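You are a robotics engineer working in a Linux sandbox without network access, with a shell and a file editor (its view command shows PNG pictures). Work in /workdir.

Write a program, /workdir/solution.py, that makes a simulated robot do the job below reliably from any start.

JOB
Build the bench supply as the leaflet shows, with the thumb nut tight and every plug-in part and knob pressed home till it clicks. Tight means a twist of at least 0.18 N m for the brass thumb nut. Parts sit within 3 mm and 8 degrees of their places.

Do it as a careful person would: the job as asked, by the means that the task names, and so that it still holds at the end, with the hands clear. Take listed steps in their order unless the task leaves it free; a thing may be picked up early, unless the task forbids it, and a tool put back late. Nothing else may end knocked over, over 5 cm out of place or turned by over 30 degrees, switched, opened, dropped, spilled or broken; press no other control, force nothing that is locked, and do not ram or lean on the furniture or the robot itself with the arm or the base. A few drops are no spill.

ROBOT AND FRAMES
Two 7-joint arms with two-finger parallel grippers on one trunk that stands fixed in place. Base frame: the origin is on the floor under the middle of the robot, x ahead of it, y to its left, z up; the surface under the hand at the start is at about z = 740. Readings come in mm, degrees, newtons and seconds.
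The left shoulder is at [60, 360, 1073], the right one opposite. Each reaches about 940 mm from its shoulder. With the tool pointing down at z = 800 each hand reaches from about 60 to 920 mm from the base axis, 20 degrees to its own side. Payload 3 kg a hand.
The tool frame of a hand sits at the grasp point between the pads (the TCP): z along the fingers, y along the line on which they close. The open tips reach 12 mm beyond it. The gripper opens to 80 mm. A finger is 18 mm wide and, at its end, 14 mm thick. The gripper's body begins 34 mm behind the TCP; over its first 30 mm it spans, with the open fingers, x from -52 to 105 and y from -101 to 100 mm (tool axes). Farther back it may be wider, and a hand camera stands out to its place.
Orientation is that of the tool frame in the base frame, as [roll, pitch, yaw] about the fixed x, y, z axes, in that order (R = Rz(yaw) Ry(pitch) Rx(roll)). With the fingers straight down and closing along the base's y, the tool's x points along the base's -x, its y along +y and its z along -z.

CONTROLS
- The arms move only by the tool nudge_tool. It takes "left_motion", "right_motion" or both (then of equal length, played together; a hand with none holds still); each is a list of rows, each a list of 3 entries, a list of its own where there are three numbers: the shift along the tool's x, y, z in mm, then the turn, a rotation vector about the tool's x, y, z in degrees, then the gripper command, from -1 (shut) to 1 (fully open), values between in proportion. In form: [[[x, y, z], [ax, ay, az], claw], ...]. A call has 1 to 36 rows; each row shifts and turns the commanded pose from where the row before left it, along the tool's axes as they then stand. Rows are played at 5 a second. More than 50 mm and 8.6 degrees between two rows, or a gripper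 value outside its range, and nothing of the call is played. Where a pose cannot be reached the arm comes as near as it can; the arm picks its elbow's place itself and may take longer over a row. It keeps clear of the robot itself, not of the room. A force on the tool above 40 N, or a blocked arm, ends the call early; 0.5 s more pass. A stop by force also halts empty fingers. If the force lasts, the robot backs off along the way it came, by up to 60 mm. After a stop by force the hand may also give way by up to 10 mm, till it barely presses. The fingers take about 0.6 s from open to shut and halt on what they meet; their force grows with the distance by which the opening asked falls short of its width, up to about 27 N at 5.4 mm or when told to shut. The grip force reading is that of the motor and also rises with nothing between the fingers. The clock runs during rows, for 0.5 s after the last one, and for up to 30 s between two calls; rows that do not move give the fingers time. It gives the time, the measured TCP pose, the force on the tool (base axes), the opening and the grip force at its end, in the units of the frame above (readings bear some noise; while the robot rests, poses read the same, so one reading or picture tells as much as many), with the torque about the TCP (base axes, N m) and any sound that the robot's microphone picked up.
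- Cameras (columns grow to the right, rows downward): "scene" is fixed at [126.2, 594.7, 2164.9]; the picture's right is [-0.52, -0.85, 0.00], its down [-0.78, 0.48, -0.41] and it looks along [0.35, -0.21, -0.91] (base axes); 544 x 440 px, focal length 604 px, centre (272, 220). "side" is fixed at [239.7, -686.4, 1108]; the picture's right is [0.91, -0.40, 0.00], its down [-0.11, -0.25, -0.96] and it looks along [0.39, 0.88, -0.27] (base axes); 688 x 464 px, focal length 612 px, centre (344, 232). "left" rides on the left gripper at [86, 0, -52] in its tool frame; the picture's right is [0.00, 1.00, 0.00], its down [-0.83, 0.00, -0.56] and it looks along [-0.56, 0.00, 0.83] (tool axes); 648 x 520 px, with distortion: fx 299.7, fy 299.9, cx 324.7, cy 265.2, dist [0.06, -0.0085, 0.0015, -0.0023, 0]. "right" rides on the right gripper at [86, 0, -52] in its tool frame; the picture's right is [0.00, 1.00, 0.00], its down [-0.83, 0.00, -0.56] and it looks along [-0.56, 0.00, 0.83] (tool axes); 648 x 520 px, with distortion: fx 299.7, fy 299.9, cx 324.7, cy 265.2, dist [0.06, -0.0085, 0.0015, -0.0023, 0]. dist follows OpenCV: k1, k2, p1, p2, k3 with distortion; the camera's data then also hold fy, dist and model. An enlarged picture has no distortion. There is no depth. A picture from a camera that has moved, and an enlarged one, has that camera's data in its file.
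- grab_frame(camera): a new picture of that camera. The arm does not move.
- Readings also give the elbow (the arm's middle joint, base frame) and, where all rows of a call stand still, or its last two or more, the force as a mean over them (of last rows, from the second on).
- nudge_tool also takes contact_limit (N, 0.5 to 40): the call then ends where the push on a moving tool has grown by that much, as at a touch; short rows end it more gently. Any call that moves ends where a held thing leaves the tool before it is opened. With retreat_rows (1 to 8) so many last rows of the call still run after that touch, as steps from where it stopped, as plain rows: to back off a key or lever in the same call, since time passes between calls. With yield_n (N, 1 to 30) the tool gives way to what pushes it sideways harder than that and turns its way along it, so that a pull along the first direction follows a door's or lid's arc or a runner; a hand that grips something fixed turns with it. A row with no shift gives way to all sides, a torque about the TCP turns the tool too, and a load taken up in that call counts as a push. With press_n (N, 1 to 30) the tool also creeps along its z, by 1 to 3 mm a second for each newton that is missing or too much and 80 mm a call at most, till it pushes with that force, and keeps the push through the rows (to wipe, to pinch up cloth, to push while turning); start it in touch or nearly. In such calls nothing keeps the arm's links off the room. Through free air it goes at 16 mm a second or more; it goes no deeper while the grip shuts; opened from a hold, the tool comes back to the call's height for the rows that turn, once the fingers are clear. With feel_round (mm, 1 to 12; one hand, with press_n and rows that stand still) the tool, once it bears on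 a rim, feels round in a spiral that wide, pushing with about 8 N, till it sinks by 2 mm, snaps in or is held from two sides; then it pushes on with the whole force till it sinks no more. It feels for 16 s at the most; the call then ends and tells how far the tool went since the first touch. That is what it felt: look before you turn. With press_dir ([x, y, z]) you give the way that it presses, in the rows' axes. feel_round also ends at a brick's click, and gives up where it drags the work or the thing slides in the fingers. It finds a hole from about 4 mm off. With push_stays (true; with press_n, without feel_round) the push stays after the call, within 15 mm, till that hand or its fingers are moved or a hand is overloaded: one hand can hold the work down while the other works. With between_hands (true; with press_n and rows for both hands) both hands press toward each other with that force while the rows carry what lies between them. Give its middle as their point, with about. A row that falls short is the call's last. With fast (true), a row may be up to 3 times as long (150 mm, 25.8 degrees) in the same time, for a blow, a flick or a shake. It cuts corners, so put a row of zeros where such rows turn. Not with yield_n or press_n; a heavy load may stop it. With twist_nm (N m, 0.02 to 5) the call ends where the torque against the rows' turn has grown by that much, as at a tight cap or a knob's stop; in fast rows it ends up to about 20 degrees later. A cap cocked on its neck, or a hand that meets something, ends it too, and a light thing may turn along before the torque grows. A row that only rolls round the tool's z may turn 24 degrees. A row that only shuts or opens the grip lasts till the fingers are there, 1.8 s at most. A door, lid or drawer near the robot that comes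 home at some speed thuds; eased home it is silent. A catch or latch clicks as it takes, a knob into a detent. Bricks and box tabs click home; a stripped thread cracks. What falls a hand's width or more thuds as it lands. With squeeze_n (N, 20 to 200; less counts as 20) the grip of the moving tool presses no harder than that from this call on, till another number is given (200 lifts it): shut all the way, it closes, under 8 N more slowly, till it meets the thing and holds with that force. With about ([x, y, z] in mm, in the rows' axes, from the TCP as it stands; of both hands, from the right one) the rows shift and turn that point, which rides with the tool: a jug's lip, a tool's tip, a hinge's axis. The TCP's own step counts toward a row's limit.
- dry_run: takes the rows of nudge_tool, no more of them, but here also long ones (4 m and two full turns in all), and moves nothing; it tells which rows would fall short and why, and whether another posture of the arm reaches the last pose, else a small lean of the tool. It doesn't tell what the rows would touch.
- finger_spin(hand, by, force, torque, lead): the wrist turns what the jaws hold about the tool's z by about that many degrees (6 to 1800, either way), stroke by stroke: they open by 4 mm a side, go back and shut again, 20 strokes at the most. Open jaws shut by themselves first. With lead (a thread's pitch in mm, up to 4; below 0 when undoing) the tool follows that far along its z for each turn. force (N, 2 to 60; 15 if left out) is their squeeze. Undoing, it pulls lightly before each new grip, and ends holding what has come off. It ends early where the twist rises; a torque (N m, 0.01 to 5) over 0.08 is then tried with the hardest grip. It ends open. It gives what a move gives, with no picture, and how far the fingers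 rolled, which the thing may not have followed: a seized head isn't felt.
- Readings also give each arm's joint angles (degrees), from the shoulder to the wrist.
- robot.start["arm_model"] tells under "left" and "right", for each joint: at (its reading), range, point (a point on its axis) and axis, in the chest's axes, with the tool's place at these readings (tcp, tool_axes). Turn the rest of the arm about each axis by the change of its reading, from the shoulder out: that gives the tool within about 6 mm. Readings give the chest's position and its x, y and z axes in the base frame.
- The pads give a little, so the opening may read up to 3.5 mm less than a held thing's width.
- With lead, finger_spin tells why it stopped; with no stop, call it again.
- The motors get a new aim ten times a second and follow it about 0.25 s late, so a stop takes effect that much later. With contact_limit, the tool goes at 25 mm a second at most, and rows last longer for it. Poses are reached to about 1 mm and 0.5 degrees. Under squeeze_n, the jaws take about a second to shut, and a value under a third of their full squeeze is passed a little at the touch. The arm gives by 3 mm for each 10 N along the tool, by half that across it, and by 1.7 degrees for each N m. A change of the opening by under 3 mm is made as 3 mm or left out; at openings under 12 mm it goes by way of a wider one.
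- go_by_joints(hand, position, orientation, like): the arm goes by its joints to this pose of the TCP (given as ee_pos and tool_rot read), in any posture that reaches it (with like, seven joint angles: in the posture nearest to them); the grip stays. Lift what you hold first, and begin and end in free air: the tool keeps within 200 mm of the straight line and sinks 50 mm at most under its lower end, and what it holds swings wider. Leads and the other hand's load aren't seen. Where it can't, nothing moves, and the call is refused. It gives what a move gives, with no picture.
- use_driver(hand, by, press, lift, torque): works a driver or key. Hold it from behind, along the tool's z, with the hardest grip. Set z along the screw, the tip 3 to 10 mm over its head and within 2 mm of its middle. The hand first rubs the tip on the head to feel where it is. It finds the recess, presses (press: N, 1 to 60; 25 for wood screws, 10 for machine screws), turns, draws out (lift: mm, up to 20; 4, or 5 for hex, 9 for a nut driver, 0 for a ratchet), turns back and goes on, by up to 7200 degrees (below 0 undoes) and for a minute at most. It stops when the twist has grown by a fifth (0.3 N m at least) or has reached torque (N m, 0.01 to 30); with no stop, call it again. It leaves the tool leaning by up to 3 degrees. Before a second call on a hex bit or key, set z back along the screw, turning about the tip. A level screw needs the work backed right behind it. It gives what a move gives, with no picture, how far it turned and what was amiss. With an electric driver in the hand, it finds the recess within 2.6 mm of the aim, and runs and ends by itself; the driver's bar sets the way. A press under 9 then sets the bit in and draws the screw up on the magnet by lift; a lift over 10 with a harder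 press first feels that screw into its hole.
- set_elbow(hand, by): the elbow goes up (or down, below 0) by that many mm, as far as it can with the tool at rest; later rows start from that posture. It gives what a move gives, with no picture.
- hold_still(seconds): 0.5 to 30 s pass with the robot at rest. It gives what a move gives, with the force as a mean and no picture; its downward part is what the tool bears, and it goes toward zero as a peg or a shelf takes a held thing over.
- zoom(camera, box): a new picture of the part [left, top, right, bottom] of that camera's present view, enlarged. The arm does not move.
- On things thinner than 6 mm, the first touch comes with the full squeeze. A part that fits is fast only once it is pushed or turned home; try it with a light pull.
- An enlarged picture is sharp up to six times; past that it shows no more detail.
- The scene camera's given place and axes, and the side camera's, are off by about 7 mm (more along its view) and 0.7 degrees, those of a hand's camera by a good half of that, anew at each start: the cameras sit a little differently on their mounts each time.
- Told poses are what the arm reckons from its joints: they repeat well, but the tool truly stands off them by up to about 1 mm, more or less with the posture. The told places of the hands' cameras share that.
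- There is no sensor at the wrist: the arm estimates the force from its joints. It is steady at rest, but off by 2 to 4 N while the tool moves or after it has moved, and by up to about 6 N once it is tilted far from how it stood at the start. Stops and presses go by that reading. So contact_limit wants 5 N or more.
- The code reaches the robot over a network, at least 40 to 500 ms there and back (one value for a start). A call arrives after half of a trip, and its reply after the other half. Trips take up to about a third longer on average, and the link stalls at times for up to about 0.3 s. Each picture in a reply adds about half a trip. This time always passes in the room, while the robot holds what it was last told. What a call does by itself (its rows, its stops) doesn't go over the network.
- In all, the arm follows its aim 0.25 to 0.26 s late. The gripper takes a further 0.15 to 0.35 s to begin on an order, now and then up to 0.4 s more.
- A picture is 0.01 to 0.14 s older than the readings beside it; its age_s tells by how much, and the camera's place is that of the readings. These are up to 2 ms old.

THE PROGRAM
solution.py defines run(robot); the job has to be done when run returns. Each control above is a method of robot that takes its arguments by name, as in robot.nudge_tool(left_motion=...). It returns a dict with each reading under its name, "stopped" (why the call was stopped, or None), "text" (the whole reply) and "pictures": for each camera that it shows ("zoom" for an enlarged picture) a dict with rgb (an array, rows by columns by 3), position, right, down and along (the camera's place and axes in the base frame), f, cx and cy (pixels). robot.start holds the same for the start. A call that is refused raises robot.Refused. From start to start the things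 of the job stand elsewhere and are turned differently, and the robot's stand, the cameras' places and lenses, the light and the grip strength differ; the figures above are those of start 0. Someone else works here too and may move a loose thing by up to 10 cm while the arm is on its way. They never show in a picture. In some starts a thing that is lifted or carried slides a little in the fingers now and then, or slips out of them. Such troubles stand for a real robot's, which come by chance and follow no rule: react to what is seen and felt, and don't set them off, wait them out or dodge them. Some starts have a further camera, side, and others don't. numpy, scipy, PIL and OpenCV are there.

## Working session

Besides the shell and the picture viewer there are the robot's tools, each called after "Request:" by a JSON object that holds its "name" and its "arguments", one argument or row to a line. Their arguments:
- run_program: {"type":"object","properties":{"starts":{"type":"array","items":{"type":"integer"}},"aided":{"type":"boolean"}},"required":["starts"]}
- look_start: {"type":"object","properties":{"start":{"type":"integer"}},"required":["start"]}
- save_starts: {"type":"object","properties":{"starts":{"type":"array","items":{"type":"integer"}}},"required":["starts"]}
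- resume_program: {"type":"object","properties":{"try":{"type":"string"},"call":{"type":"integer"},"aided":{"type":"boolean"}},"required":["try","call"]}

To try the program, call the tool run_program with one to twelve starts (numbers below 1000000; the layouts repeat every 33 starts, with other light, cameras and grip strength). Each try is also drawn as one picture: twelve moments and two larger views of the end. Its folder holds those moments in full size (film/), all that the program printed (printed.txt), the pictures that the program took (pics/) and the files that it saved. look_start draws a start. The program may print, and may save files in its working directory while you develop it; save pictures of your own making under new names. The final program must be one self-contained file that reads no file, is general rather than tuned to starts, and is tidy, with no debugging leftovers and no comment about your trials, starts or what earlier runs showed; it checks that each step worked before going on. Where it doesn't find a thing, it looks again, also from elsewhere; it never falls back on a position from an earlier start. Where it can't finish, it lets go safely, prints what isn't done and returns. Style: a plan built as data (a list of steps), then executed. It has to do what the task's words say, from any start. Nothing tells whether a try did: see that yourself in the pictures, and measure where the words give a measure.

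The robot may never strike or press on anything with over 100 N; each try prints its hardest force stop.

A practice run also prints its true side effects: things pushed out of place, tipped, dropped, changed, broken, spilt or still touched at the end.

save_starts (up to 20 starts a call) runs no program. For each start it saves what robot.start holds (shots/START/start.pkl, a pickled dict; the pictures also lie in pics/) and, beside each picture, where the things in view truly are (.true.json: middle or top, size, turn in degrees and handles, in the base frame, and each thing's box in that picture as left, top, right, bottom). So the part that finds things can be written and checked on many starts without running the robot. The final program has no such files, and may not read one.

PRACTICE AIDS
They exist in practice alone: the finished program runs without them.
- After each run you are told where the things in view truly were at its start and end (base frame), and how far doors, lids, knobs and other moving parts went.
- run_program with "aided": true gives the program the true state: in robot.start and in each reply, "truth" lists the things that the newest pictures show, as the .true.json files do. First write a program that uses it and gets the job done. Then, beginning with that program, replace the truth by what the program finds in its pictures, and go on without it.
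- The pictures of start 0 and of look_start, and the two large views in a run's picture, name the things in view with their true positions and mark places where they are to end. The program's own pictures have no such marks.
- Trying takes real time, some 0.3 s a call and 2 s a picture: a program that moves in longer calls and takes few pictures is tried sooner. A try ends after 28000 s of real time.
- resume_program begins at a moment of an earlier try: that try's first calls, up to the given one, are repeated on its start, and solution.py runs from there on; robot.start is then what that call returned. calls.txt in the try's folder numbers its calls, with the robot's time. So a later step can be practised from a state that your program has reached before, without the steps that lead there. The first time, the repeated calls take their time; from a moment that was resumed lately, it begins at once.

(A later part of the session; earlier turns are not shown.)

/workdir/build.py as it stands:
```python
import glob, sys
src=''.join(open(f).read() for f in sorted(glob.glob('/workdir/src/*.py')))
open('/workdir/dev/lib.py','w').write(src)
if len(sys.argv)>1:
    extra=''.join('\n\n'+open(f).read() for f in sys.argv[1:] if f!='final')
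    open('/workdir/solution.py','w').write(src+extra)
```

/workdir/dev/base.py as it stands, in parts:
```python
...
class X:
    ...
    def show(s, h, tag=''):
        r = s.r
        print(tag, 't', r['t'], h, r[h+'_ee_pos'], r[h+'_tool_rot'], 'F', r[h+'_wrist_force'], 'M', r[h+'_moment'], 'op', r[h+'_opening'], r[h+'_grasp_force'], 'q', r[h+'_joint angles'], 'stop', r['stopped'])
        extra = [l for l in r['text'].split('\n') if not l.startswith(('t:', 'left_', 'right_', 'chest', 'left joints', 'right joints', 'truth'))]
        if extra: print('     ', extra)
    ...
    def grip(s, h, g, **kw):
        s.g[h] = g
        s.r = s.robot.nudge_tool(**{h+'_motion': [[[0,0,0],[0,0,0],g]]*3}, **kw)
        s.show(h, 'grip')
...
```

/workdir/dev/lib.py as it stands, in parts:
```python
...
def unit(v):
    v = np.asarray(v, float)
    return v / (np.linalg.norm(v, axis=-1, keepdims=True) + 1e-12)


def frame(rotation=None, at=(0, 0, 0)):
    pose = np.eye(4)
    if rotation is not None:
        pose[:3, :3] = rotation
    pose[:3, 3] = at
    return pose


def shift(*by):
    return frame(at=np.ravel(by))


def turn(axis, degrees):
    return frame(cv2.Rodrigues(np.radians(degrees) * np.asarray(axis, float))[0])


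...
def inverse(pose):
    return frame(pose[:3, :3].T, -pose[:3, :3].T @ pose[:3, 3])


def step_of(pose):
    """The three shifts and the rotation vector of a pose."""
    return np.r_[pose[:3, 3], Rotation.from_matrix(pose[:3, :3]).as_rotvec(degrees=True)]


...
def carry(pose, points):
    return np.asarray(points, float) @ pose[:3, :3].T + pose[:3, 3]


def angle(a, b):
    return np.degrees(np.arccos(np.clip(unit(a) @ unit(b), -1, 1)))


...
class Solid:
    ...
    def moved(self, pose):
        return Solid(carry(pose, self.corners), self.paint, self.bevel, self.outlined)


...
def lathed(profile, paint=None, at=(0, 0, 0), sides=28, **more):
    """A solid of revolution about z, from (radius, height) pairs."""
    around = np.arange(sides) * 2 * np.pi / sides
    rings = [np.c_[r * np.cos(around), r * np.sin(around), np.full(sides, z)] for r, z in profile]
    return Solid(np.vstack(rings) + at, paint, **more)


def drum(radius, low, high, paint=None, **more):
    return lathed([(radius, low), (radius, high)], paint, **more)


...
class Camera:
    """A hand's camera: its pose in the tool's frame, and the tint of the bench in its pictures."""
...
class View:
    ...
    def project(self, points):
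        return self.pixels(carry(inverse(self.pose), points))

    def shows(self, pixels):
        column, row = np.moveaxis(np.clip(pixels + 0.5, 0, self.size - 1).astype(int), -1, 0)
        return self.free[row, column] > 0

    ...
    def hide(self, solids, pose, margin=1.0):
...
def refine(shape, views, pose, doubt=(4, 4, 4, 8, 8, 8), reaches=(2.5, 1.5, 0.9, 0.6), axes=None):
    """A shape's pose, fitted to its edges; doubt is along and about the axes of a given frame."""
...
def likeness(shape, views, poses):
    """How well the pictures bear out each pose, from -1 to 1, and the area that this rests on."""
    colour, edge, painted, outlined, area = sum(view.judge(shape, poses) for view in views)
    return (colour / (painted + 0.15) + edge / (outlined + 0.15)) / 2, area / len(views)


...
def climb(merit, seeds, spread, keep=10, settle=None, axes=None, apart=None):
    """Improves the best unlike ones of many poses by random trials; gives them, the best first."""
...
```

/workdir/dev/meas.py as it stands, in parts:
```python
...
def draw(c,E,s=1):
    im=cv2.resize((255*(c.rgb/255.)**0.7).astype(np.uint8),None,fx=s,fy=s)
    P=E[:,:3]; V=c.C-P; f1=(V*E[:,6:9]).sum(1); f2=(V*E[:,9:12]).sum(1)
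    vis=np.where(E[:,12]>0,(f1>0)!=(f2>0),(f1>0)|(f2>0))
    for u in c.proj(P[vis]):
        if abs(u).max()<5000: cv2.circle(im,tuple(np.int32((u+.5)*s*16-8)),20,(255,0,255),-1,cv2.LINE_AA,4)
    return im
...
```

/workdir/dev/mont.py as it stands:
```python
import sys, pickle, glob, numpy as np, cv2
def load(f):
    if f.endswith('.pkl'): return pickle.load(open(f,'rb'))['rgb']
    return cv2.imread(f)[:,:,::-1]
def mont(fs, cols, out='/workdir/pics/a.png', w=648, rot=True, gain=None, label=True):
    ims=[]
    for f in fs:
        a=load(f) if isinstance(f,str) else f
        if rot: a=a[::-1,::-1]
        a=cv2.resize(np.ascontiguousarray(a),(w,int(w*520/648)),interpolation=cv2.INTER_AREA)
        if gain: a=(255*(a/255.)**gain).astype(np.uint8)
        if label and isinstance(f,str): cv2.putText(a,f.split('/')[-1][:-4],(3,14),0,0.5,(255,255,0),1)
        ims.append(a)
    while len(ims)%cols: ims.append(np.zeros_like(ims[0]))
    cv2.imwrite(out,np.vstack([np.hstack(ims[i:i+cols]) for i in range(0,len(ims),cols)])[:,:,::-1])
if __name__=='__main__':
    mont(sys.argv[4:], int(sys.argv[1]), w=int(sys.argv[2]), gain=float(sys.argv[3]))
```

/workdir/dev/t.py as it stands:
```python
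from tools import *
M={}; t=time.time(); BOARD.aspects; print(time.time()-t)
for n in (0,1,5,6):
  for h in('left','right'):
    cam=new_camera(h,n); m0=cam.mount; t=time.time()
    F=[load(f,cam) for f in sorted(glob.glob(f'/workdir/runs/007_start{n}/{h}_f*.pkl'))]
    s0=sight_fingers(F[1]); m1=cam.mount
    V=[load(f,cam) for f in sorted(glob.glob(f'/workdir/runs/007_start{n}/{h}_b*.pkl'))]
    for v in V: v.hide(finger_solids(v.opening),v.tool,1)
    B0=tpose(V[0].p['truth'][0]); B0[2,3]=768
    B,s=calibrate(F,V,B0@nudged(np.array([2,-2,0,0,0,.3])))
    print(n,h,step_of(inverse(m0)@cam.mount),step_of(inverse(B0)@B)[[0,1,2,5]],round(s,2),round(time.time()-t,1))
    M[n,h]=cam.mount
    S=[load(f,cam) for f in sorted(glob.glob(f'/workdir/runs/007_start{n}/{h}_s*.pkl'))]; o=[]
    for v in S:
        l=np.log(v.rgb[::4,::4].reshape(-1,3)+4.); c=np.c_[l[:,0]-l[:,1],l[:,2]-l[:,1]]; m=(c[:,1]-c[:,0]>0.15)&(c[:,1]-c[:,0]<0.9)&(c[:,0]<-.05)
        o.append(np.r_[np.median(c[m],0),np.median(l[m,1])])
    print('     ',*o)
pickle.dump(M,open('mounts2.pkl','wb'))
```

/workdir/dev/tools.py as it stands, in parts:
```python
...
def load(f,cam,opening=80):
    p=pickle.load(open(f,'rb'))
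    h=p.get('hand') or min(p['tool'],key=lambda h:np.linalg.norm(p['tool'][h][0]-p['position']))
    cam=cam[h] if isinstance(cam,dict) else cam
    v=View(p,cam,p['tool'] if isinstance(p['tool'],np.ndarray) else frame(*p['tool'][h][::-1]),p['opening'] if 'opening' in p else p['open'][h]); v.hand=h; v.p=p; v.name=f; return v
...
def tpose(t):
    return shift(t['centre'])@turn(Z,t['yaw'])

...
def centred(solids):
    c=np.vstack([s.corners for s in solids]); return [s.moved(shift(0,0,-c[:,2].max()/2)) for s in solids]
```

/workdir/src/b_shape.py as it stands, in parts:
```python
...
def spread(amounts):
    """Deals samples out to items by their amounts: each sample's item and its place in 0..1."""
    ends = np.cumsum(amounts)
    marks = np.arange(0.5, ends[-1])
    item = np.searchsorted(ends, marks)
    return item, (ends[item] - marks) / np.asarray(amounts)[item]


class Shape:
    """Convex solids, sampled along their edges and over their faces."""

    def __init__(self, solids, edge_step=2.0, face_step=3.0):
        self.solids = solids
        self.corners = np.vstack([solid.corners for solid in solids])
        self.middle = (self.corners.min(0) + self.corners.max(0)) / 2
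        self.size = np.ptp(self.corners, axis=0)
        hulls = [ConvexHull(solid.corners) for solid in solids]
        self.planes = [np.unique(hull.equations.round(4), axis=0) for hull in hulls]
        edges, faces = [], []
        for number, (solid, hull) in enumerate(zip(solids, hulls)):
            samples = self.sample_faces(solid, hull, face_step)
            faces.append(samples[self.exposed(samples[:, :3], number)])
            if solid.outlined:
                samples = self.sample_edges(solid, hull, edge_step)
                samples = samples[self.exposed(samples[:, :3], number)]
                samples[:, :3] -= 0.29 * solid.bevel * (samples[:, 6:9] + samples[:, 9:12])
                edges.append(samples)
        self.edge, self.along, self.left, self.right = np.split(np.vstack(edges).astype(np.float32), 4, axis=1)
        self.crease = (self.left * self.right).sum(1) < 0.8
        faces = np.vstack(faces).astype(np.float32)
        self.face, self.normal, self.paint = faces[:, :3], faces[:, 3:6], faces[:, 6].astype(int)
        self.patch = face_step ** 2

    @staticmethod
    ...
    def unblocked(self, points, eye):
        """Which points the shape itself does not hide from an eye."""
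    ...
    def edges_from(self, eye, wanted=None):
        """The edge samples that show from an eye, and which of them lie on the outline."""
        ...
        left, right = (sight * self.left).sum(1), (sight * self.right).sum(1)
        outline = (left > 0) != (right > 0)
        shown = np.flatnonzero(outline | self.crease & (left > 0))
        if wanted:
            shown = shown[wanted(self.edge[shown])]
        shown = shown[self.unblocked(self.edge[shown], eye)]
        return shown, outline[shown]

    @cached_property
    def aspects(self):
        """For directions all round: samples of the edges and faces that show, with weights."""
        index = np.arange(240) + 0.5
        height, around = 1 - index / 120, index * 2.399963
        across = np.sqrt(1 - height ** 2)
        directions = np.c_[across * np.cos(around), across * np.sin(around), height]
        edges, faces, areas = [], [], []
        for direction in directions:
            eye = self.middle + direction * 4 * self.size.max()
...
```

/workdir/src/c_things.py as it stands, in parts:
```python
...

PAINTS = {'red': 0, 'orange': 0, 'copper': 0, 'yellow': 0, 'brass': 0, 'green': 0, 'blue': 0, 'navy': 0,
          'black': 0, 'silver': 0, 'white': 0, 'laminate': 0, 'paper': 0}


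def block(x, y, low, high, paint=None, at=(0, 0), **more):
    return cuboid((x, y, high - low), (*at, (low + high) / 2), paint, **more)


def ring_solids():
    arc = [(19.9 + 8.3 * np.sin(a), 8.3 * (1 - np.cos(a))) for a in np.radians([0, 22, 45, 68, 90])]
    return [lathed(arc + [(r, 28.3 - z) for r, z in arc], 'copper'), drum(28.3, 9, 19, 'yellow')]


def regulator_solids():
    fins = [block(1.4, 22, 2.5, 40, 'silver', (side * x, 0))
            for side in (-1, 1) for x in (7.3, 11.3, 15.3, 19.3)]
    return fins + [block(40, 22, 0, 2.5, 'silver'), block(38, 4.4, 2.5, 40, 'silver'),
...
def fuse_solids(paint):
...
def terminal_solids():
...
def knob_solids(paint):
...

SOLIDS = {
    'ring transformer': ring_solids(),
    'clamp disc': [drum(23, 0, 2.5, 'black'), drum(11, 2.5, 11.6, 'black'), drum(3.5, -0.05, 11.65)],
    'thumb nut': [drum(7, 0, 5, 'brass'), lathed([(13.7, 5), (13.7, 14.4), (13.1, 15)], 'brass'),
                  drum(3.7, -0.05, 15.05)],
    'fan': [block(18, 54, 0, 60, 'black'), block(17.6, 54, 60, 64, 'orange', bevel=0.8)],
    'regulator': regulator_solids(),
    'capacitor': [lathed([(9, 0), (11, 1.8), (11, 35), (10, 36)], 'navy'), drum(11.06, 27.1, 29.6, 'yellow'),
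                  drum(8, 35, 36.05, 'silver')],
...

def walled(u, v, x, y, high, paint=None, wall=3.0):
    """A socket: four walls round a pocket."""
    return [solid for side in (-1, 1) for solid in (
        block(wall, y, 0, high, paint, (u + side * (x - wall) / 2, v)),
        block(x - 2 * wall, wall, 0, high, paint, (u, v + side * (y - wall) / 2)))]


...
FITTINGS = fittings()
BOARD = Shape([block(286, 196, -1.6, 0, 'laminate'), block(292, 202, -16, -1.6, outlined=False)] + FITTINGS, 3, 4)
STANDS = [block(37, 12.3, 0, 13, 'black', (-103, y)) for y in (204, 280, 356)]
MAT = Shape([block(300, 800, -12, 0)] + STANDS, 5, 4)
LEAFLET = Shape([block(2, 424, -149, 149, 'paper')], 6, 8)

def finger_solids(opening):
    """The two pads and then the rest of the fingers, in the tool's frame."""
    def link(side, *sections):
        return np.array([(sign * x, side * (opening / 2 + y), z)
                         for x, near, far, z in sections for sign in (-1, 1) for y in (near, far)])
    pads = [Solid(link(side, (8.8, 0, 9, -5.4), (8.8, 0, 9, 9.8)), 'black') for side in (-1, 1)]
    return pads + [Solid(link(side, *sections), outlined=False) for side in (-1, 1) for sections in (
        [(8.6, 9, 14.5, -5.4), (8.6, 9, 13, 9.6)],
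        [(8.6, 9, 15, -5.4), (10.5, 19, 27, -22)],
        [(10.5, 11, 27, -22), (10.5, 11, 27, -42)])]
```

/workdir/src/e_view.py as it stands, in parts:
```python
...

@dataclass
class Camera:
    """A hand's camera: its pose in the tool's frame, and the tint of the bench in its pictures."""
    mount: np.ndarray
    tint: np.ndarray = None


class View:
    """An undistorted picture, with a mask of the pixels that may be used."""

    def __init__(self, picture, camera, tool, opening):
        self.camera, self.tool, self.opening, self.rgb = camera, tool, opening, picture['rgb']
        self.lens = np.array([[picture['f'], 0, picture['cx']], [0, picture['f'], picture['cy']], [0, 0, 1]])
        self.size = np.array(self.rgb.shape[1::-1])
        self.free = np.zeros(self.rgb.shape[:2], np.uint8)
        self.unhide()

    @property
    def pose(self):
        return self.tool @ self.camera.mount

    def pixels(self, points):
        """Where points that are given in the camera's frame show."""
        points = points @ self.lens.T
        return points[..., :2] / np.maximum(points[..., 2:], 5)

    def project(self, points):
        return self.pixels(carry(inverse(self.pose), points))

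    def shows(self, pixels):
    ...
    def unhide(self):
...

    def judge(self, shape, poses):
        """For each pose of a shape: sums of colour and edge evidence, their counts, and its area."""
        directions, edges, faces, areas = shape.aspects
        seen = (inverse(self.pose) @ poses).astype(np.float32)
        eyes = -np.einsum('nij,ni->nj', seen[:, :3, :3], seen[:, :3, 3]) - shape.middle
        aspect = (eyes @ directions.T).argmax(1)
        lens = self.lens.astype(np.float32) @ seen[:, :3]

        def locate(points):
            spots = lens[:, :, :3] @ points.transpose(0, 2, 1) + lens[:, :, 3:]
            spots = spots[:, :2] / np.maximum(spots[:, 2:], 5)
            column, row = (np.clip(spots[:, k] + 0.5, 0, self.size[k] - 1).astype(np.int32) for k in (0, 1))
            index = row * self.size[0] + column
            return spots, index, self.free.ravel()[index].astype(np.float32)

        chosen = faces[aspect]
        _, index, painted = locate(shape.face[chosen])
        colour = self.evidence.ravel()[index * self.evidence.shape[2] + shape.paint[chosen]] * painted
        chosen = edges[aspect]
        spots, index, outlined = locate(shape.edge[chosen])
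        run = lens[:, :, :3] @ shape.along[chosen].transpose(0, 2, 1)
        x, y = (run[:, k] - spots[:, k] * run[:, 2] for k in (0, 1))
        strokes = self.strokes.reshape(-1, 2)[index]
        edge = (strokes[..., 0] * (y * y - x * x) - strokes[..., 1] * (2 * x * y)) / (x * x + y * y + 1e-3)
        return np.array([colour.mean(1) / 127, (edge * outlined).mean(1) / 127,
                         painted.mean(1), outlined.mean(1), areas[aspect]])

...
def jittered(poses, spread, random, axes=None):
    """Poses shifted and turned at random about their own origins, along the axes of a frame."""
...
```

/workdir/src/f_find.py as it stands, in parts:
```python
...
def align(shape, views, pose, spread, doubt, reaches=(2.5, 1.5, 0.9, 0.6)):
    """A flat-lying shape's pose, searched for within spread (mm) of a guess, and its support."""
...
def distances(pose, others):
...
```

```bash
cd /workdir; python3 - <<'E'
p='src/b_shape.py'; s=open(p).read()
a=s.index('    @cached_property\n    def aspects')
s=s[:a]+'''    def aspect(self, number):
        """Samples of the edges and of the faces that show from one of DIRECTIONS, and their area."""
        if number not in self.aspects:
            eye = self.middle + DIRECTIONS[number] * 4 * self.size.max()
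            shown, outline = self.edges_from(eye)
            edges = shown[draw(1 + outline, 90)] if len(shown) else np.zeros(90, int)
            area = (unit(eye - self.face) * self.normal).sum(1).clip(0)
            facing = draw(area, 420)
            faces = facing[self.unblocked(self.face[facing], eye)]
            self.aspects[number] = (edges, faces[draw(np.ones(len(faces)), 140)],
                                    area.sum() * self.patch * len(faces) / 420)
        return self.aspects[number]
'''
s=s.replace('''class Shape:''','''def draw(weights, count):
    return spread(count * weights / weights.sum())[0]


def directions_all_round(count):
    index = np.arange(count) + 0.5
    height, around = 1 - 2 * index / count, index * 2.399963
    return np.c_[np.sqrt(1 - height ** 2) * np.cos(around), np.sqrt(1 - height ** 2) * np.sin(around), height]


DIRECTIONS = directions_all_round(240)


class Shape:''').replace("        self.patch = face_step ** 2\n","        self.patch, self.aspects = face_step ** 2, {}\n")
open(p,'w').write(s)
p='src/e_view.py'; s=open(p).read()
s=s.replace("        directions, edges, faces, areas = shape.aspects\n","")
s=s.replace("        aspect = (eyes @ directions.T).argmax(1)\n","""        numbers, aspect = np.unique((eyes @ DIRECTIONS.T).argmax(1), return_inverse=True)
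        edges, faces, areas = (np.array(column) for column in zip(*map(shape.aspect, numbers)))
""")
open(p,'w').write(s)
E
python3 build.py; cd dev; sed -i 's/BOARD.aspects; //' t.py; python3 t.py
```

```text
4.76837158203125e-07
0 left [ 5.71 -0.44  7.97  0.02  0.16  0.02] [-0.35 -0.12  0.25  0.  ] 0.84 1.8
      [-0.17  0.09  4.43] [-0.16  0.07  4.16] [-0.14  0.06  4.23] [-0.18  0.06  4.14] [-0.21  0.08  4.44]
0 right [ 2.18  0.44 -1.99  0.08  0.24 -0.2 ] [-0.13 -0.24 -0.69  0.12] 0.82 1.5
      [-0.14  0.12  4.63] [-0.13  0.1   4.47] [-0.16  0.12  4.68]
1 left [-0.39 -2.06  1.98  0.29  0.22 -0.45] [-0.45 -0.33  0.1   0.15] 0.83 1.4
      [-0.18  0.18  4.39] [-0.17  0.16  4.22] [-0.15  0.15  4.2 ] [-0.2   0.16  4.22] [-0.23  0.17  4.34]
1 right [ 3.67  0.72  3.61  0.2   0.42 -0.37] [ 0.42  0.5  -0.91 -0.02] 0.82 1.2
      [-0.15  0.19  4.45] [-0.14  0.18  4.51] [-0.17  0.18  4.51]
5 left [-1.64  1.47 -0.87 -0.39  0.1   0.04] [ 0.37 -0.25 -0.7  -0.27] 0.89 1.7
      [-0.31  0.18  4.47] [-0.3   0.15  4.22] [-0.28  0.14  4.16] [-0.32  0.15  4.36] [-0.36  0.17  4.43]
5 right [ 4.6  -0.08  1.53  0.43  0.12 -0.29] [-0.08 -0.1  -0.62 -0.18] 0.8 1.4
      [-0.2   0.17  4.49] [-0.19  0.16  4.36] [-0.2   0.17  4.39]
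6 left [-2.94 -0.07  1.91 -0.08 -0.2   0.29] [-0.16 -0.2  -0.66 -0.15] 0.75 1.6
      [-0.2   0.17  4.62] [-0.19  0.15  4.47] [-0.17  0.14  4.48] [-0.21  0.14  4.36] [-0.25  0.16  4.66]
6 right [-3.15  0.62  0.95  0.18 -0.38 -0.4 ] [-0.56 -0.35 -0.38  0.07] 0.86 1.7
      [-0.21  0.22  4.82] [-0.21  0.21  4.63] [-0.22  0.21  4.67]
```

```bash
cd /workdir; sed -i 's/(8.8, 0, 9, -5.4), (8.8, 0, 9, 9.8)/(8.8, 0, 9, -5.8), (8.8, 0, 9, 9.4)/; s/(8.6, 9, 14.5, -5.4), (8.6, 9, 13, 9.6)/(8.6, 9, 14.5, -5.8), (8.6, 9, 13, 9.2)/; s/(8.6, 9, 15, -5.4)/(8.6, 9, 15, -5.8)/' src/c_things.py; python3 build.py; cd dev; cat >> tools.py <<'E'
NAME={'ring transformer':'ring transformer','clamp disc':'clamp disc','brass thumb nut':'thumb nut','finned regulator':'regulator','fan cassette':'fan','blue capacitor':'capacitor','square rectifier':'rectifier','orange relay':'relay','red blade fuse':'red fuse','blue blade fuse':'blue fuse','yellow blade fuse':'yellow fuse'}
E
cat > t.py <<'E'
from tools import *
M=pickle.load(open('mounts2.pkl','rb')); SH={k:Shape(centred(s),1,2) for k,s in SOLIDS.items()}
rs=Rotation.random(30000,random_state=1).as_matrix(); D={}; POSES={}
def feats(v):
    rgb=cv2.GaussianBlur(v.rgb.astype(np.float32),(0,0),.7)+4
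    return rgb/v.camera.tint*np.array([.82,1,1.2])
for n in (0,1,5,6):
    cams={h:Camera(M[n,h]) for h in('left','right')}
    V=[load(f,cams) for f in sorted(glob.glob(f'/workdir/runs/007_start{n}/*_[sb]*.pkl'))]
    for v in V:
        v.hide(finger_solids(v.opening),v.tool,1)
        l=np.log(v.rgb[::4,::4].reshape(-1,3)+4.); c=np.c_[l[:,0]-l[:,1],l[:,2]-l[:,1]]; m=(c[:,1]-c[:,0]>0.15)&(c[:,1]-c[:,0]<0.9)&(c[:,0]<-.05); v.ref=np.exp(np.median(l[m],0))
    for h in cams: cams[h].tint=np.median([v.ref/v.ref[1] for v in V if v.hand==h and '_s' in v.name[-8:]],0)
    for v in V: v.F=feats(v)/v.ref[1]
    def add(key,v,P):
        u=v.project(P); ok=v.shows(u); u=(u[ok]+.5).astype(int); D.setdefault(key,[]).append(v.F[u[:,1],u[:,0]])
    T=V[0].p['truth']; POSES[n]=[]
    for t in T[1:]:
        k=NAME[t['name']]; S=SH[k]; W=[v for v in V if v.shows(v.project(np.array(t['centre'])))]
        if not W: print('unseen',t); continue
        R=rs[abs(np.degrees(np.arccos(rs[:,2,2]))-t['tilt'])<8][:2500]
        P,sc=climb(lambda P:likeness(S,W[:4],P)[0],[frame(r,t['centre']) for r in R],[.7,.7,.7,6,6,6],keep=16)
        p,s=max((refine(S,W,p) for p in P[:3]),key=lambda r:r[1]); POSES[n].append((k,p,s))
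        if s<.7: continue
        for v in W:
            eye=(inverse(p)@v.pose)[:3,3]; ok=((unit(eye-S.face)*S.normal).sum(1)>.35)&S.unblocked(S.face,eye)
            for i in set(S.paint[ok])-{len(PAINTS)}: add((list(PAINTS)[i],k),v,carry(p,S.face[ok&(S.paint==i)][::3]))
            a=np.arange(0,6.28,.15); r=S.size.max()*.5+10; Q=p[:3,3]+np.c_[r*np.cos(a),r*np.sin(a),0*a]; Q[:,2]=750; add(('around',''),v,Q)
    B=tpose(T[0]); B[2,3]=768
    for v in V: add(('laminate',''),v,carry(B,BOARD.face[(BOARD.paint==list(PAINTS).index('laminate'))&(BOARD.normal[:,2]>.9)][::9]))
pickle.dump((D,POSES),open('colours.pkl','wb'))
for key in sorted(D):
    F=np.vstack(D[key]).astype(np.float32); hsv=cv2.cvtColor(F[None],cv2.COLOR_RGB2HSV)[0]; h=(hsv[:,0]+60)%360-60
    q=[5,25,50,75,95]; print('%-9s %-17s'%key,np.percentile(h,q).round(),np.percentile(hsv[:,1],q),np.percentile(hsv[:,2],q))
E
python3 t.py
```

```text
around                      [ 22. 210. 215. 219. 227.] [0.12 0.28 0.32 0.36 0.65] [0.59 0.91 1.16 1.44 1.82]
black     clamp disc        [-47. -24.  -3. 215. 273.] [0.04 0.06 0.07 0.1  0.22] [0.22 0.34 0.44 0.57 0.87]
black     fan               [-12. 210. 218. 232. 268.] [0.02 0.06 0.12 0.27 0.44] [0.17 0.36 0.53 0.69 1.09]
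black     rectifier         [-55. -35.  16.  33. 286.] [0.03 0.06 0.07 0.1  0.14] [0.31 0.42 0.48 0.66 1.07]
black     regulator         [-47.  -8. 171. 245. 290.] [0.01 0.04 0.06 0.09 0.26] [0.35 0.5  0.61 0.84 1.41]
black     relay             [-21.  18. 214. 221. 256.] [0.05 0.16 0.32 0.4  0.61] [0.24 0.36 0.53 0.8  1.31]
blue      blue fuse         [220. 221. 223. 224. 229.] [0.37 0.63 0.71 0.77 0.81] [0.63 1.28 1.7  1.91 2.35]
brass     thumb nut         [35. 37. 39. 46. 86.] [0.15 0.55 0.72 0.76 0.81] [0.48 0.72 1.04 1.26 2.91]
copper    ring transformer  [12. 21. 23. 24. 36.] [0.46 0.7  0.8  0.84 0.88] [0.32 0.73 0.9  1.13 1.98]
laminate                    [103. 138. 142. 145. 181.] [0.08 0.28 0.52 0.63 0.72] [0.43 0.8  0.98 1.2  1.82]
navy      capacitor         [220. 225. 227. 229. 239.] [0.25 0.54 0.66 0.72 0.77] [0.55 0.88 1.15 1.37 1.73]
orange    fan               [ -5.  12.  16.  19. 219.] [0.19 0.46 0.59 0.65 0.71] [0.87 1.26 1.84 2.08 2.37]
orange    relay             [ 6. 17. 20. 22. 25.] [0.24 0.57 0.71 0.81 0.88] [0.68 1.03 2.07 2.4  2.69]
red       red fuse          [-12.  -0.   2.   4.   5.] [0.27 0.59 0.71 0.8  0.83] [0.53 1.07 1.49 1.68 2.29]
silver    blue fuse         [-11.  18.  51. 214. 268.] [0.02 0.04 0.06 0.09 0.29] [0.9  1.04 1.43 2.16 2.91]
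silver    capacitor         [208. 210. 214. 217. 222.] [0.29 0.33 0.37 0.39 0.45] [0.55 0.71 0.81 1.14 1.32]
silver    rectifier         [-25. 206. 216. 223. 269.] [0.04 0.09 0.19 0.25 0.37] [0.42 0.61 0.8  0.92 1.5 ]
silver    red fuse          [-39.  -4.   6.  42. 270.] [0.05 0.09 0.12 0.23 0.5 ] [0.7  0.93 1.02 1.49 2.54]
silver    regulator         [-19. 206. 216. 225. 280.] [0.01 0.05 0.14 0.33 0.43] [0.68 1.07 1.31 1.63 2.29]
yellow    capacitor         [-36.  13.  27.  38. 260.] [0.07 0.12 0.19 0.28 0.45] [0.63 1.1  1.47 1.76 2.17]
yellow    ring transformer  [37. 41. 43. 44. 46.] [0.5  0.67 0.73 0.77 0.83] [0.63 0.82 0.97 1.13 1.33]
```

```bash
cd /workdir; python3 - <<'E'
p='src/c_things.py'; s=open(p).read()
a=s.index('PAINTS ='); b=s.index('def block')
s=s[:a]+'''@dataclass
class Paint:
    """Ranges of hue, saturation and light (the bench has 1), and how unlike the bench it looks."""
    hue: tuple
    saturation: tuple
    light: tuple = (0, 99)
    contrast: float = 1.0


ANY_HUE = (-360, 360)
BENCH = Paint((195, 232), (0.22, 0.46), (0.5, 99))
PAINTS = {
    'red': Paint((-20, 9), (0.3, 2)),
    'orange': Paint((9, 31), (0.3, 2), (0.65, 99)),
    'copper': Paint((10, 36), (0.4, 2)),
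    'yellow': Paint((33, 66), (0.3, 2)),
    'brass': Paint((30, 66), (0.3, 2)),
    'gold': Paint((-20, 70), (-1, 2), (0.7, 99), 0.5),
    'green': Paint((110, 165), (0.25, 2), (0.55, 99)),
    'blue': Paint((205, 245), (0.48, 2)),
    'black': Paint(ANY_HUE, (-1, 0.21), (0, 0.95), 0.7),
    'silver': Paint(ANY_HUE, (-1, 0.21), (0.75, 99), 0.15),
    'white': Paint(ANY_HUE, (-1, 0.23), (1.1, 99), 0.4),
    'laminate': Paint((100, 175), (0.14, 2)),
    'paper': Paint(ANY_HUE, (-1, 0.22), (0.6, 99)),
}


'''+s[b:]
s=s.replace("'navy'","'blue'").replace("drum(11.06, 27.1, 29.6, 'yellow')","drum(11.06, 27.1, 29.6, 'gold')")
a=s.index('SOLIDS = {'); b=s.index('def walled')
s=s[:a]+'''class Kind:
    """A sort of part. Its frame is at its middle, with z up as it sits on the board.

    turns is in how many ways it fits when turned about z. grips are where the jaws may take it:
    (direction in degrees from x, width, half the breadth of the face, its lowest and highest z)."""

    def __init__(self, name, solids, turns, grips):
        self.name, self.height = name, max(solid.corners[:, 2].max() for solid in solids)
        self.shape = Shape([solid.moved(shift(0, 0, -self.height / 2)) for solid in solids], 1, 2)
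        self.round = turns > 4
        self.turns = np.array([turn(Z, 360 * k / turns) for k in range(turns)])
        self.grips = [(*grip[:3], grip[3] - self.height / 2, grip[4] - self.height / 2) for grip in grips]
        rim = self.shape.corners[ConvexHull(self.shape.corners).vertices]
        self.rim = np.vstack([rim[::len(rim) // 40 + 1], self.shape.edge[draw(np.ones(len(self.shape.edge)), 60)]])
        self.radius = np.linalg.norm(rim, axis=1).max()


def fuse(paint):
    return Kind(paint + ' fuse', fuse_solids(paint), 2, [(0, 9.5, 14, 12, 32), (90, 29.5, 4.4, 12, 32)])


def knob(paint):
    return Kind(paint + ' knob', knob_solids(paint), 24, [(0, 22, 2, 0, 17)])


RING = Kind('ring transformer', ring_solids(), 24, [(0, 56, 2, 6, 22)])
DISC = Kind('clamp disc', [drum(23, 0, 2.5, 'black'), drum(11, 2.5, 11.6, 'black'), drum(3.5, -0.05, 11.65)],
            24, [(0, 22, 2, 3, 11.6), (0, 46, 2, 0, 2.5)])
NUT = Kind('thumb nut', [drum(7, 0, 5, 'brass'), lathed([(13.7, 5), (13.7, 14.4), (13.1, 15)], 'brass'),
                         drum(3.7, -0.05, 15.05)], 24, [(0, 27.6, 2, 5, 15)])
FAN = Kind('fan', [block(18, 54, 0, 60, 'black'), block(17.6, 54, 60, 64, 'orange', bevel=0.8)],
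           2, [(0, 18, 27, 0, 64), (90, 54, 9, 0, 64)])
REGULATOR = Kind('regulator', regulator_solids(), 2, [(0, 40, 11, 0, 40), (90, 22, 20, 0, 40)])
CAPACITOR = Kind('capacitor', [lathed([(9, 0), (11, 1.8), (11, 35), (10, 36)], 'blue'),
                               drum(11.06, 27.1, 29.6, 'gold'), drum(8, 35, 36.05, 'silver')],
                 24, [(0, 22, 2, 1, 35)])
RECTIFIER = Kind('rectifier', [block(28.1, 28.1, 0, 15.8, 'silver', bevel=1), block(25, 25, 15, 16, 'black'),
                               drum(3.9, 15, 16.1, 'silver')], 4, [(0, 28, 14, 0, 16)])
RELAY = Kind('relay', [block(20, 26, 0, 5, 'black', bevel=0.4), block(19.8, 26, 5, 34, 'orange', bevel=0.8)],
             2, [(0, 20, 13, 0, 34), (90, 26, 10, 0, 34)])
RED_FUSE, BLUE_FUSE, YELLOW_FUSE = fuse('red'), fuse('blue'), fuse('yellow')
TERMINAL = Kind('terminal', terminal_solids(), 2, [(0, 22, 7, 0, 23), (90, 14, 11, 0, 23)])
RED_KNOB, WHITE_KNOB = knob('red'), knob('white')


'''+s[b:]
s=s.replace("LEAFLET = ","""TABLE_TOP = block(740, 1157, -13, -12, at=(0, -11.5))
LEAFLET_ON_MAT = shift(241, -12, 120) @ turn(Y, 28)
LEAFLET = """)
open(p,'w').write(s)

p='src/e_view.py'; s=open(p).read()
a=s.index('    @cached_property\n    def evidence'); b=s.index('    def judge')
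s=s[:a]+'''    @cached_property
    def evidence(self):
        """For each pixel and paint, how far the pixel speaks for it or against it."""
        rgb = cv2.GaussianBlur(self.rgb.astype(np.float32), (0, 0), 0.7) + 4
        if self.camera.tint is None:
            self.camera.tint = np.median((rgb / rgb[..., 1:2])[self.free > 0], axis=0) / [0.82, 1, 1.2]
        hue, saturation, light = cv2.split(cv2.cvtColor(rgb / np.float32(self.camera.tint), cv2.COLOR_RGB2HSV))
        hue = (hue + 60) % 360 - 60

        def within(values, limits, softness):
            return (np.minimum(values - limits[0], limits[1] - values) / softness + 0.5).clip(0, 1)

        def tinted(paint):
            return within(hue, paint.hue, 8) * within(saturation, paint.saturation, 0.1)

        bench = tinted(BENCH) > 0.5
        light /= np.median(light[bench] if bench.mean() > 0.08 else light) / 1.15
        bench = tinted(BENCH) * within(light, BENCH.light, 0.2)
        layers = []
        for name, paint in PAINTS.items():
            alike = tinted(paint) * within(light, paint.light, 0.3)
            if name == 'black':
                alike = np.maximum(alike, 0.8 * within(light, (-1, 0.45), 0.2))
            layers.append(127 * (alike - (1 - alike) * (0.6 + bench * (paint.contrast - 0.6))))
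        return np.dstack([layer.astype(np.int8) for layer in layers + [0 * hue]])

'''+s[b:]
open(p,'w').write(s)
E
cat >> src/f_find.py <<'E'


def spots_of(shape, views, corners, height, count):
    """Places on the bench, between two corners, that have the colours of a shape."""
    x, y = np.meshgrid(*(np.arange(low, high, 3.0) for low, high in zip(*corners)))
    points = np.dstack([x, y, 0 * x + height])
    shares = np.bincount(shape.paint, minlength=len(PAINTS)) / len(shape.paint)
    paints = np.flatnonzero(shares[:len(PAINTS)] > 0.08)
    total, weight = 0, 0.3
    for view in views:
        pixels = view.project(points)
        layer = view.evidence[..., paints].max(2).clip(0).astype(np.float32)
        shown = view.shows(pixels)
        total = total + shown * cv2.remap(layer, pixels.astype(np.float32), None, cv2.INTER_LINEAR)
        weight = weight + shown
    width = np.median(shape.size) / 3
    score = cv2.GaussianBlur(total / weight / 127, (0, 0), width / 3)
    score -= 0.8 * cv2.GaussianBlur(score, (0, 0), width * 1.2)
    spots = []
    while len(spots) < count and score.max() > 0.04:
        spots.append(points.reshape(-1, 3)[score.argmax()])
        score[np.linalg.norm(points - spots[-1], axis=2) < 2.2 * width] = 0
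    return spots


def best_views(views, point, count):
    """The pictures that show most of the surroundings of a point, and that largest."""
    around = point + 20 * DIRECTIONS[::8]

    def worth(view):
        ahead = carry(inverse(view.pose), point)
        return view.shows(view.project(around)).mean() ** 2 * view.lens[0, 0] / np.linalg.norm(ahead)
    return [view for view in sorted(views, key=worth, reverse=True)[:count] if worth(view) > 0.15]


def find_board(views, height):
    """The board's pose and its support, without a guess."""
    for spot in spots_of(BOARD, views, ((250, -400), (1000, 900)), height, 1):
        shown = best_views(views, spot, 1) or views[:1]
        steps = np.arange(-48, 49, 8)
        seeds = [shift(spot + [x, y, 0]) @ turn(Z, yaw) for yaw in range(0, 360, 6) for x in steps for y in steps]
        poses, _ = climb(lambda poses: likeness(BOARD, shown, poses)[0], seeds, [5, 5, 1, 0, 0, 2], keep=24)
        return max((align(BOARD, shown, pose @ turn(Z, half), 9, (4, 4, 4, 0.5, 0.5, 2))
                    for pose in poses[:2] for half in (0, 180)), key=lambda fit: fit[1])
    return None, 0.0


def find_mat(views, board):
    """The pose of the mat that the board lies on, and its support."""
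    seeds = [shift(board[:3, 3] + [x, y, -16]) for x in np.arange(-130, 131, 3) for y in np.arange(-250, 251, 4)]
    poses, _ = climb(lambda poses: likeness(MAT, views, poses)[0], seeds, [3, 3, 0, 0, 0, 1.5], keep=20)
    return refine(MAT, views, poses[0], (4, 4, 0.3, 0.02, 0.02, 1), (4, 2.5, 1.5, 1))


def find_leaflet(views, mat):
    """The pose of the leaflet that leans behind the mat, and its support."""
    seeds = [mat @ shift(x, y, 0) @ LEAFLET_ON_MAT for x in np.arange(-50, 51, 4) for y in np.arange(-150, 151, 5)]
    poses, _ = climb(lambda poses: likeness(LEAFLET, views, poses)[0], seeds, [4, 4, 0, 0, 0, 3], keep=20)
    return refine(LEAFLET, views, poses[0], (5, 5, 1, 0.5, 1, 2), (4, 2.5, 1.5))


class Ground:
    """The heights that loose parts can rest on."""
    CORNER, CELL = np.array([100, -700]), 2.0

    def __init__(self, table, things):
        self.heights = np.full((900, 550), table, np.float32)
        outlines = [carry(pose, solid.corners) for solids, pose in things for solid in solids]
        for points in sorted(outlines, key=lambda points: points[:, 2].max()):
            cells = np.int32(16 * (points[:, :2] - self.CORNER) / self.CELL)
            cv2.fillConvexPoly(self.heights, cv2.convexHull(cells), float(points[:, 2].max()), shift=4)
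        self.heights = cv2.erode(self.heights, np.ones((2, 2), np.uint8))

    def under(self, points):
        cells = np.clip((points[..., :2] - self.CORNER) / self.CELL + 0.5, 0, [549, 899]).astype(int)
        return self.heights[cells[..., 1], cells[..., 0]]

    def drop(self, kind, poses):
        """The poses raised or lowered till the part touches."""
        points = kind.rim @ poses[:, :3, :3].transpose(0, 2, 1) + poses[:, None, :3, 3]
        poses = poses.copy()
        poses[:, 2, 3] += (self.under(points) - points[..., 2]).max(1)
        return poses


RESTS = [np.eye(4), turn(X, 90), turn(Y, 90), turn(X, 180)]


@dataclass
class Sighting:
    kind: Kind
    pose: np.ndarray
    quality: float
    support: float


def search_part(kind, views, spot, ground, guess=None):
    """The likeliest pose of a part that rests near a spot."""
    random = np.random.default_rng(1)
    steps = np.array([-1, 0, 1]) * kind.radius / 4
    seeds = np.array([shift(spot + [x, y, 0]) @ turn(Z, yaw) @ rest
                      for rest in RESTS for yaw in range(0, 360, 15) for x in steps for y in steps])
    seeds = np.vstack([seeds, jittered(seeds, [3, 3, 0, 16, 16, 5], random)])
    if guess is not None:
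        seeds = np.vstack([seeds, [guess], jittered(np.array([guess] * 200), [1.5, 1.5, 0, 4, 4, 4], random)])

    def merit(poses):
        quality, area = likeness(kind.shape, views, poses)
        askew = np.sqrt(1 - np.minimum(abs(poses[:, 2, 2:] if kind.round else poses[:, 2, :3]), 1) ** 2)
        askew = np.minimum(askew.min(1), abs(poses[:, 2, 2])) if kind.round else askew.min(1)
        return quality * (area / kind.radius ** 2) ** 0.3 - 0.15 * np.minimum(askew, 0.3) - 0.02 * (poses[:, 2, 2] < -0.7)

    def apart(pose, others):
        alike = others[:, :3, 2] @ pose[:3, 2] > 0.95
        if not kind.round:
            alike &= abs(others[:, :3, 0] @ pose[:3, 0]) > 0.95
        return not (alike & (distances(pose, others) < kind.radius / 3)).any()

    poses, scores = climb(merit, seeds, [2.5, 2.5, 0, 8, 8, 8], 10, lambda poses: ground.drop(kind, poses), apart=apart)
    fits = [refine(kind.shape, views, pose, (2, 2, 1.5, 5, 5, 5), (1.8, 1.2, 0.8, 0.6))
            for pose in poses[:3][scores[:3] > scores[0] - 0.06]]
    poses, supports = (np.array(column) for column in zip(*fits))
    best = (merit(poses) + 0.3 * supports).argmax()
    return Sighting(kind, poses[best], likeness(kind.shape, views, poses)[0][best], supports[best])


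def overlap(kind, pose, other, other_pose):
    """Whether two parts would have to lie in one another."""
    if np.linalg.norm(pose[:3, 3] - other_pose[:3, 3]) > kind.radius + other.radius:
        return False
    return any((abs(carry(inverse(there) @ here, 0.6 * a.rim)) < b.shape.size / 2).all(1).mean() > 0.1
               for a, here, b, there in ((kind, pose, other, other_pose), (other, other_pose, kind, pose)))


def find_parts(kinds, views, corners, ground):
    """Sightings of as many of the wanted parts as the pictures show."""
    sightings = []
    for kind in dict.fromkeys(kinds):
        for spot in spots_of(kind.shape, views, corners, ground.heights.min() + 20, kinds.count(kind) + 4):
            shown = best_views(views, spot, 3)
            if shown:
                sightings.append(search_part(kind, shown, spot, ground))
    taken = []
    for sighting in sorted(sightings, key=lambda s: -s.quality - 0.3 * s.support):
        if (sighting.quality > 0.2 and sum(s.kind is sighting.kind for s in taken) < kinds.count(sighting.kind)
                and not any(overlap(sighting.kind, sighting.pose, s.kind, s.pose) for s in taken)):
            taken.append(sighting)
    return taken, sightings
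E
python3 build.py; cd dev; cat >> tools.py <<'E'
ALL=[RING,DISC,NUT,FAN]+[REGULATOR]*2+[CAPACITOR]*4+[RECTIFIER]+[RELAY]*2+[RED_FUSE,BLUE_FUSE,YELLOW_FUSE]+[TERMINAL]*2+[RED_KNOB,WHITE_KNOB]
def report(taken,sightings,T):
    for s in taken:
        c=[(np.linalg.norm(s.pose[:3,3]-t['centre']),t['tilt']) for t in T if NAME.get(t['name'])==s.kind.name]
        e=min(c) if c else (np.nan,np.nan); rival=max([o.quality+.3*o.support for o in sightings if not any(overlap(o.kind,o.pose,q.kind,q.pose) for q in taken if q.kind is o.kind) and (o.kind is s.kind or overlap(o.kind,o.pose,s.kind,s.pose))]+[0])
        print('%s %.2f/%.2f(%.2f|%.2f) e%.1f t%d/%.0f'%(s.kind.name[:9],s.quality,s.support,s.quality+.3*s.support,rival,e[0],angle(s.pose[:3,2],Z),e[1]),end='; ')
    print()
E
cat > t.py <<'E'
from tools import *
M=pickle.load(open('mounts2.pkl','rb'))
for n in map(int,sys.argv[1:]):
    cams={h:Camera(M[n,h]) for h in('left','right')}; t=time.time()
    V=[load(f,cams) for f in sorted(glob.glob(f'/workdir/runs/007_start{n}/*_s*.pkl'))+sorted(glob.glob(f'/workdir/runs/007_start{n}/*_b*.pkl'))]
    for v in V: v.hide(finger_solids(v.opening),v.tool,1); v.evidence
    t1=time.time(); B,s=find_board(V[:1],768); print(n,'board',step_of(B),s,round(t1-t,1),round(time.time()-t1,1)); t1=time.time()
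    for v in V: v.hide(BOARD.solids[:2],B,2)
    mat,s=find_mat(V[:1],B); print('mat',step_of(mat),s,round(time.time()-t1,1)); t1=time.time()
    L,s=find_leaflet([v for v in V if '_s' in v.name[-8:]],mat); print('leaflet',step_of(inverse(mat)@L),s,round(time.time()-t1,1)); t1=time.time()
    for v in V:
        v.unhide(); v.hide(finger_solids(v.opening),v.tool,1); v.hide(FITTINGS,B,1); v.hide(STANDS,mat,1); v.hide(LEAFLET.solids,L,3)
    G=Ground(740,[(BOARD.solids,B),(MAT.solids,mat)])
    taken,si=find_parts(ALL,V,(mat[:2,3]-[360,580],mat[:2,3]+[330,560]),G); print(len(taken),round(time.time()-t1,1))
    report(taken,si,V[0].p['truth'])
E
(python3 t.py 0 1 > /tmp/o1 2>&1 & python3 t.py 5 6 > /tmp/o2 2>&1; wait); cat /tmp/o1 /tmp/o2
```

```text
0 board [615.57 243.72 768.06  -0.01   0.   -89.94] 0.8557844690966719 0.8 2.5
mat [641.25 243.77 750.68   0.     0.01   0.05] 0.5984405458089669 0.6
leaflet [245.15  -7.7  121.02   0.08  30.52  -1.85] 0.6610942249240122 1.2
18 28.2
ring tran 0.81/0.89(1.08|0.58) e0.9 t1/0; red knob 0.79/0.85(1.05|0.85) enan t178/nan; clamp dis 0.75/0.93(1.03|0.73) e1.1 t16/18; thumb nut 0.75/0.76(0.98|0.58) e0.6 t2/0; regulator 0.74/0.77(0.97|0.93) e326.4 t91/90; regulator 0.72/0.82(0.96|0.93) e294.3 t141/90; relay 0.68/0.93(0.96|0.59) e1.2 t88/90; white kno 0.72/0.68(0.93|0.78) enan t2/nan; relay 0.63/0.90(0.90|0.59) e0.7 t90/90; red fuse 0.65/0.82(0.90|0.85) e0.6 t115/117; fan 0.61/0.91(0.89|0.74) e1.4 t89/90; rectifier 0.65/0.76(0.88|0.93) e722.8 t154/0; capacitor 0.59/0.86(0.85|0.56) e1.3 t91/90; terminal 0.56/0.88(0.82|0.66) enan t90/nan; capacitor 0.55/0.83(0.80|0.56) e0.5 t89/90; capacitor 0.53/0.78(0.76|0.56) e0.3 t90/90; terminal 0.46/0.88(0.72|0.66) enan t90/nan; capacitor 0.49/0.75(0.72|0.56) e0.8 t91/90; 
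1 board [664.72 244.53 768.71   0.17   0.42 -89.64] 0.7729296527159395 0.7 1.6
mat [690.36 244.42 750.87   0.04   0.03   0.25] 0.7435424354243543 0.3
leaflet [235.73 -39.59 120.56  -0.37  31.    -1.28] 0.7457044673539519 0.9
20 23.9
relay 0.76/0.98(1.05|0.53) e0.6 t90/90; ring tran 0.81/0.78(1.04|0.58) e1.2 t2/0; red knob 0.79/0.83(1.04|0.78) enan t178/nan; fan 0.72/0.91(0.99|0.89) e0.9 t88/90; thumb nut 0.77/0.73(0.99|0.72) e1.1 t4/0; relay 0.68/0.88(0.95|0.53) e1.0 t88/90; white kno 0.74/0.67(0.94|0.65) enan t2/nan; regulator 0.70/0.74(0.92|0.81) e1.5 t90/90; clamp dis 0.70/0.72(0.92|0.89) e1.5 t1/0; red fuse 0.64/0.73(0.86|0.78) e0.7 t88/88; regulator 0.58/0.84(0.83|0.81) e0.9 t89/90; capacitor 0.63/0.67(0.83|0.49) e0.7 t89/90; yellow fu 0.61/0.59(0.79|0.72) enan t85/nan; capacitor 0.61/0.58(0.79|0.66) e2.0 t92/90; capacitor 0.56/0.67(0.76|0.49) e1.0 t90/90; capacitor 0.55/0.69(0.76|0.49) e0.6 t91/90; terminal 0.53/0.76(0.75|0.61) enan t89/nan; terminal 0.48/0.59(0.66|0.61) enan t98/nan; rectifier 0.44/0.62(0.63|0.79) e1.1 t7/0; blue fuse 0.27/0.00(0.27|0.66) e424.9 t89/88; 
5 board [ 607.82  298.83  767.22    0.05    0.17 -179.24] 0.8092738407699037 0.9 2.3
mat [640.98 244.13 750.27  -0.02   0.02  -0.03] 0.6743119266055045 0.6
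leaflet [241.35 -26.47 120.1   -0.37  30.    -0.78] 0.62 1.3
20 28.6
ring tran 0.82/0.91(1.09|0.56) e0.9 t1/0; red knob 0.80/0.87(1.07|0.85) enan t178/nan; regulator 0.81/0.77(1.05|0.98) e157.7 t145/90; regulator 0.80/0.81(1.04|0.98) e734.7 t95/90; clamp dis 0.77/0.86(1.03|0.89) e0.8 t0/0; fan 0.71/0.88(0.97|0.89) e0.8 t89/90; white kno 0.77/0.67(0.97|0.66) enan t1/nan; yellow fu 0.70/0.85(0.95|0.76) enan t88/nan; thumb nut 0.69/0.86(0.95|0.76) e0.7 t2/0; relay 0.69/0.87(0.95|0.50) e0.6 t89/90; terminal 0.70/0.77(0.93|0.61) enan t87/nan; relay 0.64/0.90(0.91|0.50) e0.7 t89/90; capacitor 0.66/0.82(0.91|0.47) e0.6 t91/90; capacitor 0.63/0.86(0.88|0.47) e0.6 t91/90; terminal 0.54/0.93(0.82|0.61) enan t90/nan; capacitor 0.56/0.83(0.81|0.51) e0.8 t87/91; rectifier 0.55/0.86(0.81|0.90) e0.8 t0/0; capacitor 0.54/0.81(0.78|0.47) e0.9 t91/90; blue fuse 0.40/0.67(0.60|0.51) e12.6 t93/88; red fuse 0.26/0.23(0.33|0.48) e441.8 t69/88; 
6 board [615.6  193.41 766.49  -0.4   -0.09 -90.1 ] 0.7756410256410257 0.5 2.3
mat [641.11 180.74 750.11   0.02  -0.    -0.06] 0.4980544747081712 0.3
leaflet [235.17  11.45 123.92  -0.68  29.14   1.93] 0.6988727858293076 1.1
19 24.3
red knob 0.82/0.84(1.07|0.77) enan t175/nan; regulator 0.79/0.83(1.04|0.87) e420.2 t83/79; ring tran 0.81/0.72(1.02|0.52) e0.8 t2/0; clamp dis 0.77/0.85(1.02|0.69) e2.1 t0/0; relay 0.73/0.92(1.01|0.53) e0.9 t89/90; relay 0.72/0.93(1.00|0.53) e0.6 t90/90; fan 0.70/0.84(0.95|0.73) e0.9 t89/90; capacitor 0.71/0.76(0.94|0.59) e0.3 t110/112; regulator 0.73/0.58(0.91|0.87) e476.2 t95/79; thumb nut 0.70/0.67(0.90|0.77) e0.5 t4/0; red fuse 0.66/0.63(0.85|0.77) e2.3 t92/88; white kno 0.64/0.65(0.84|0.66) enan t2/nan; terminal 0.56/0.91(0.83|0.62) enan t89/nan; terminal 0.55/0.88(0.82|0.62) enan t90/nan; capacitor 0.59/0.70(0.80|0.59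) e0.3 t90/90; rectifier 0.52/0.78(0.75|0.74) e0.6 t0/0; yellow fu 0.58/0.56(0.75|0.77) enan t88/nan; capacitor 0.53/0.64(0.72|0.59) e0.9 t90/90; capacitor 0.50/0.60(0.68|0.59) e1.0 t88/90; 
```

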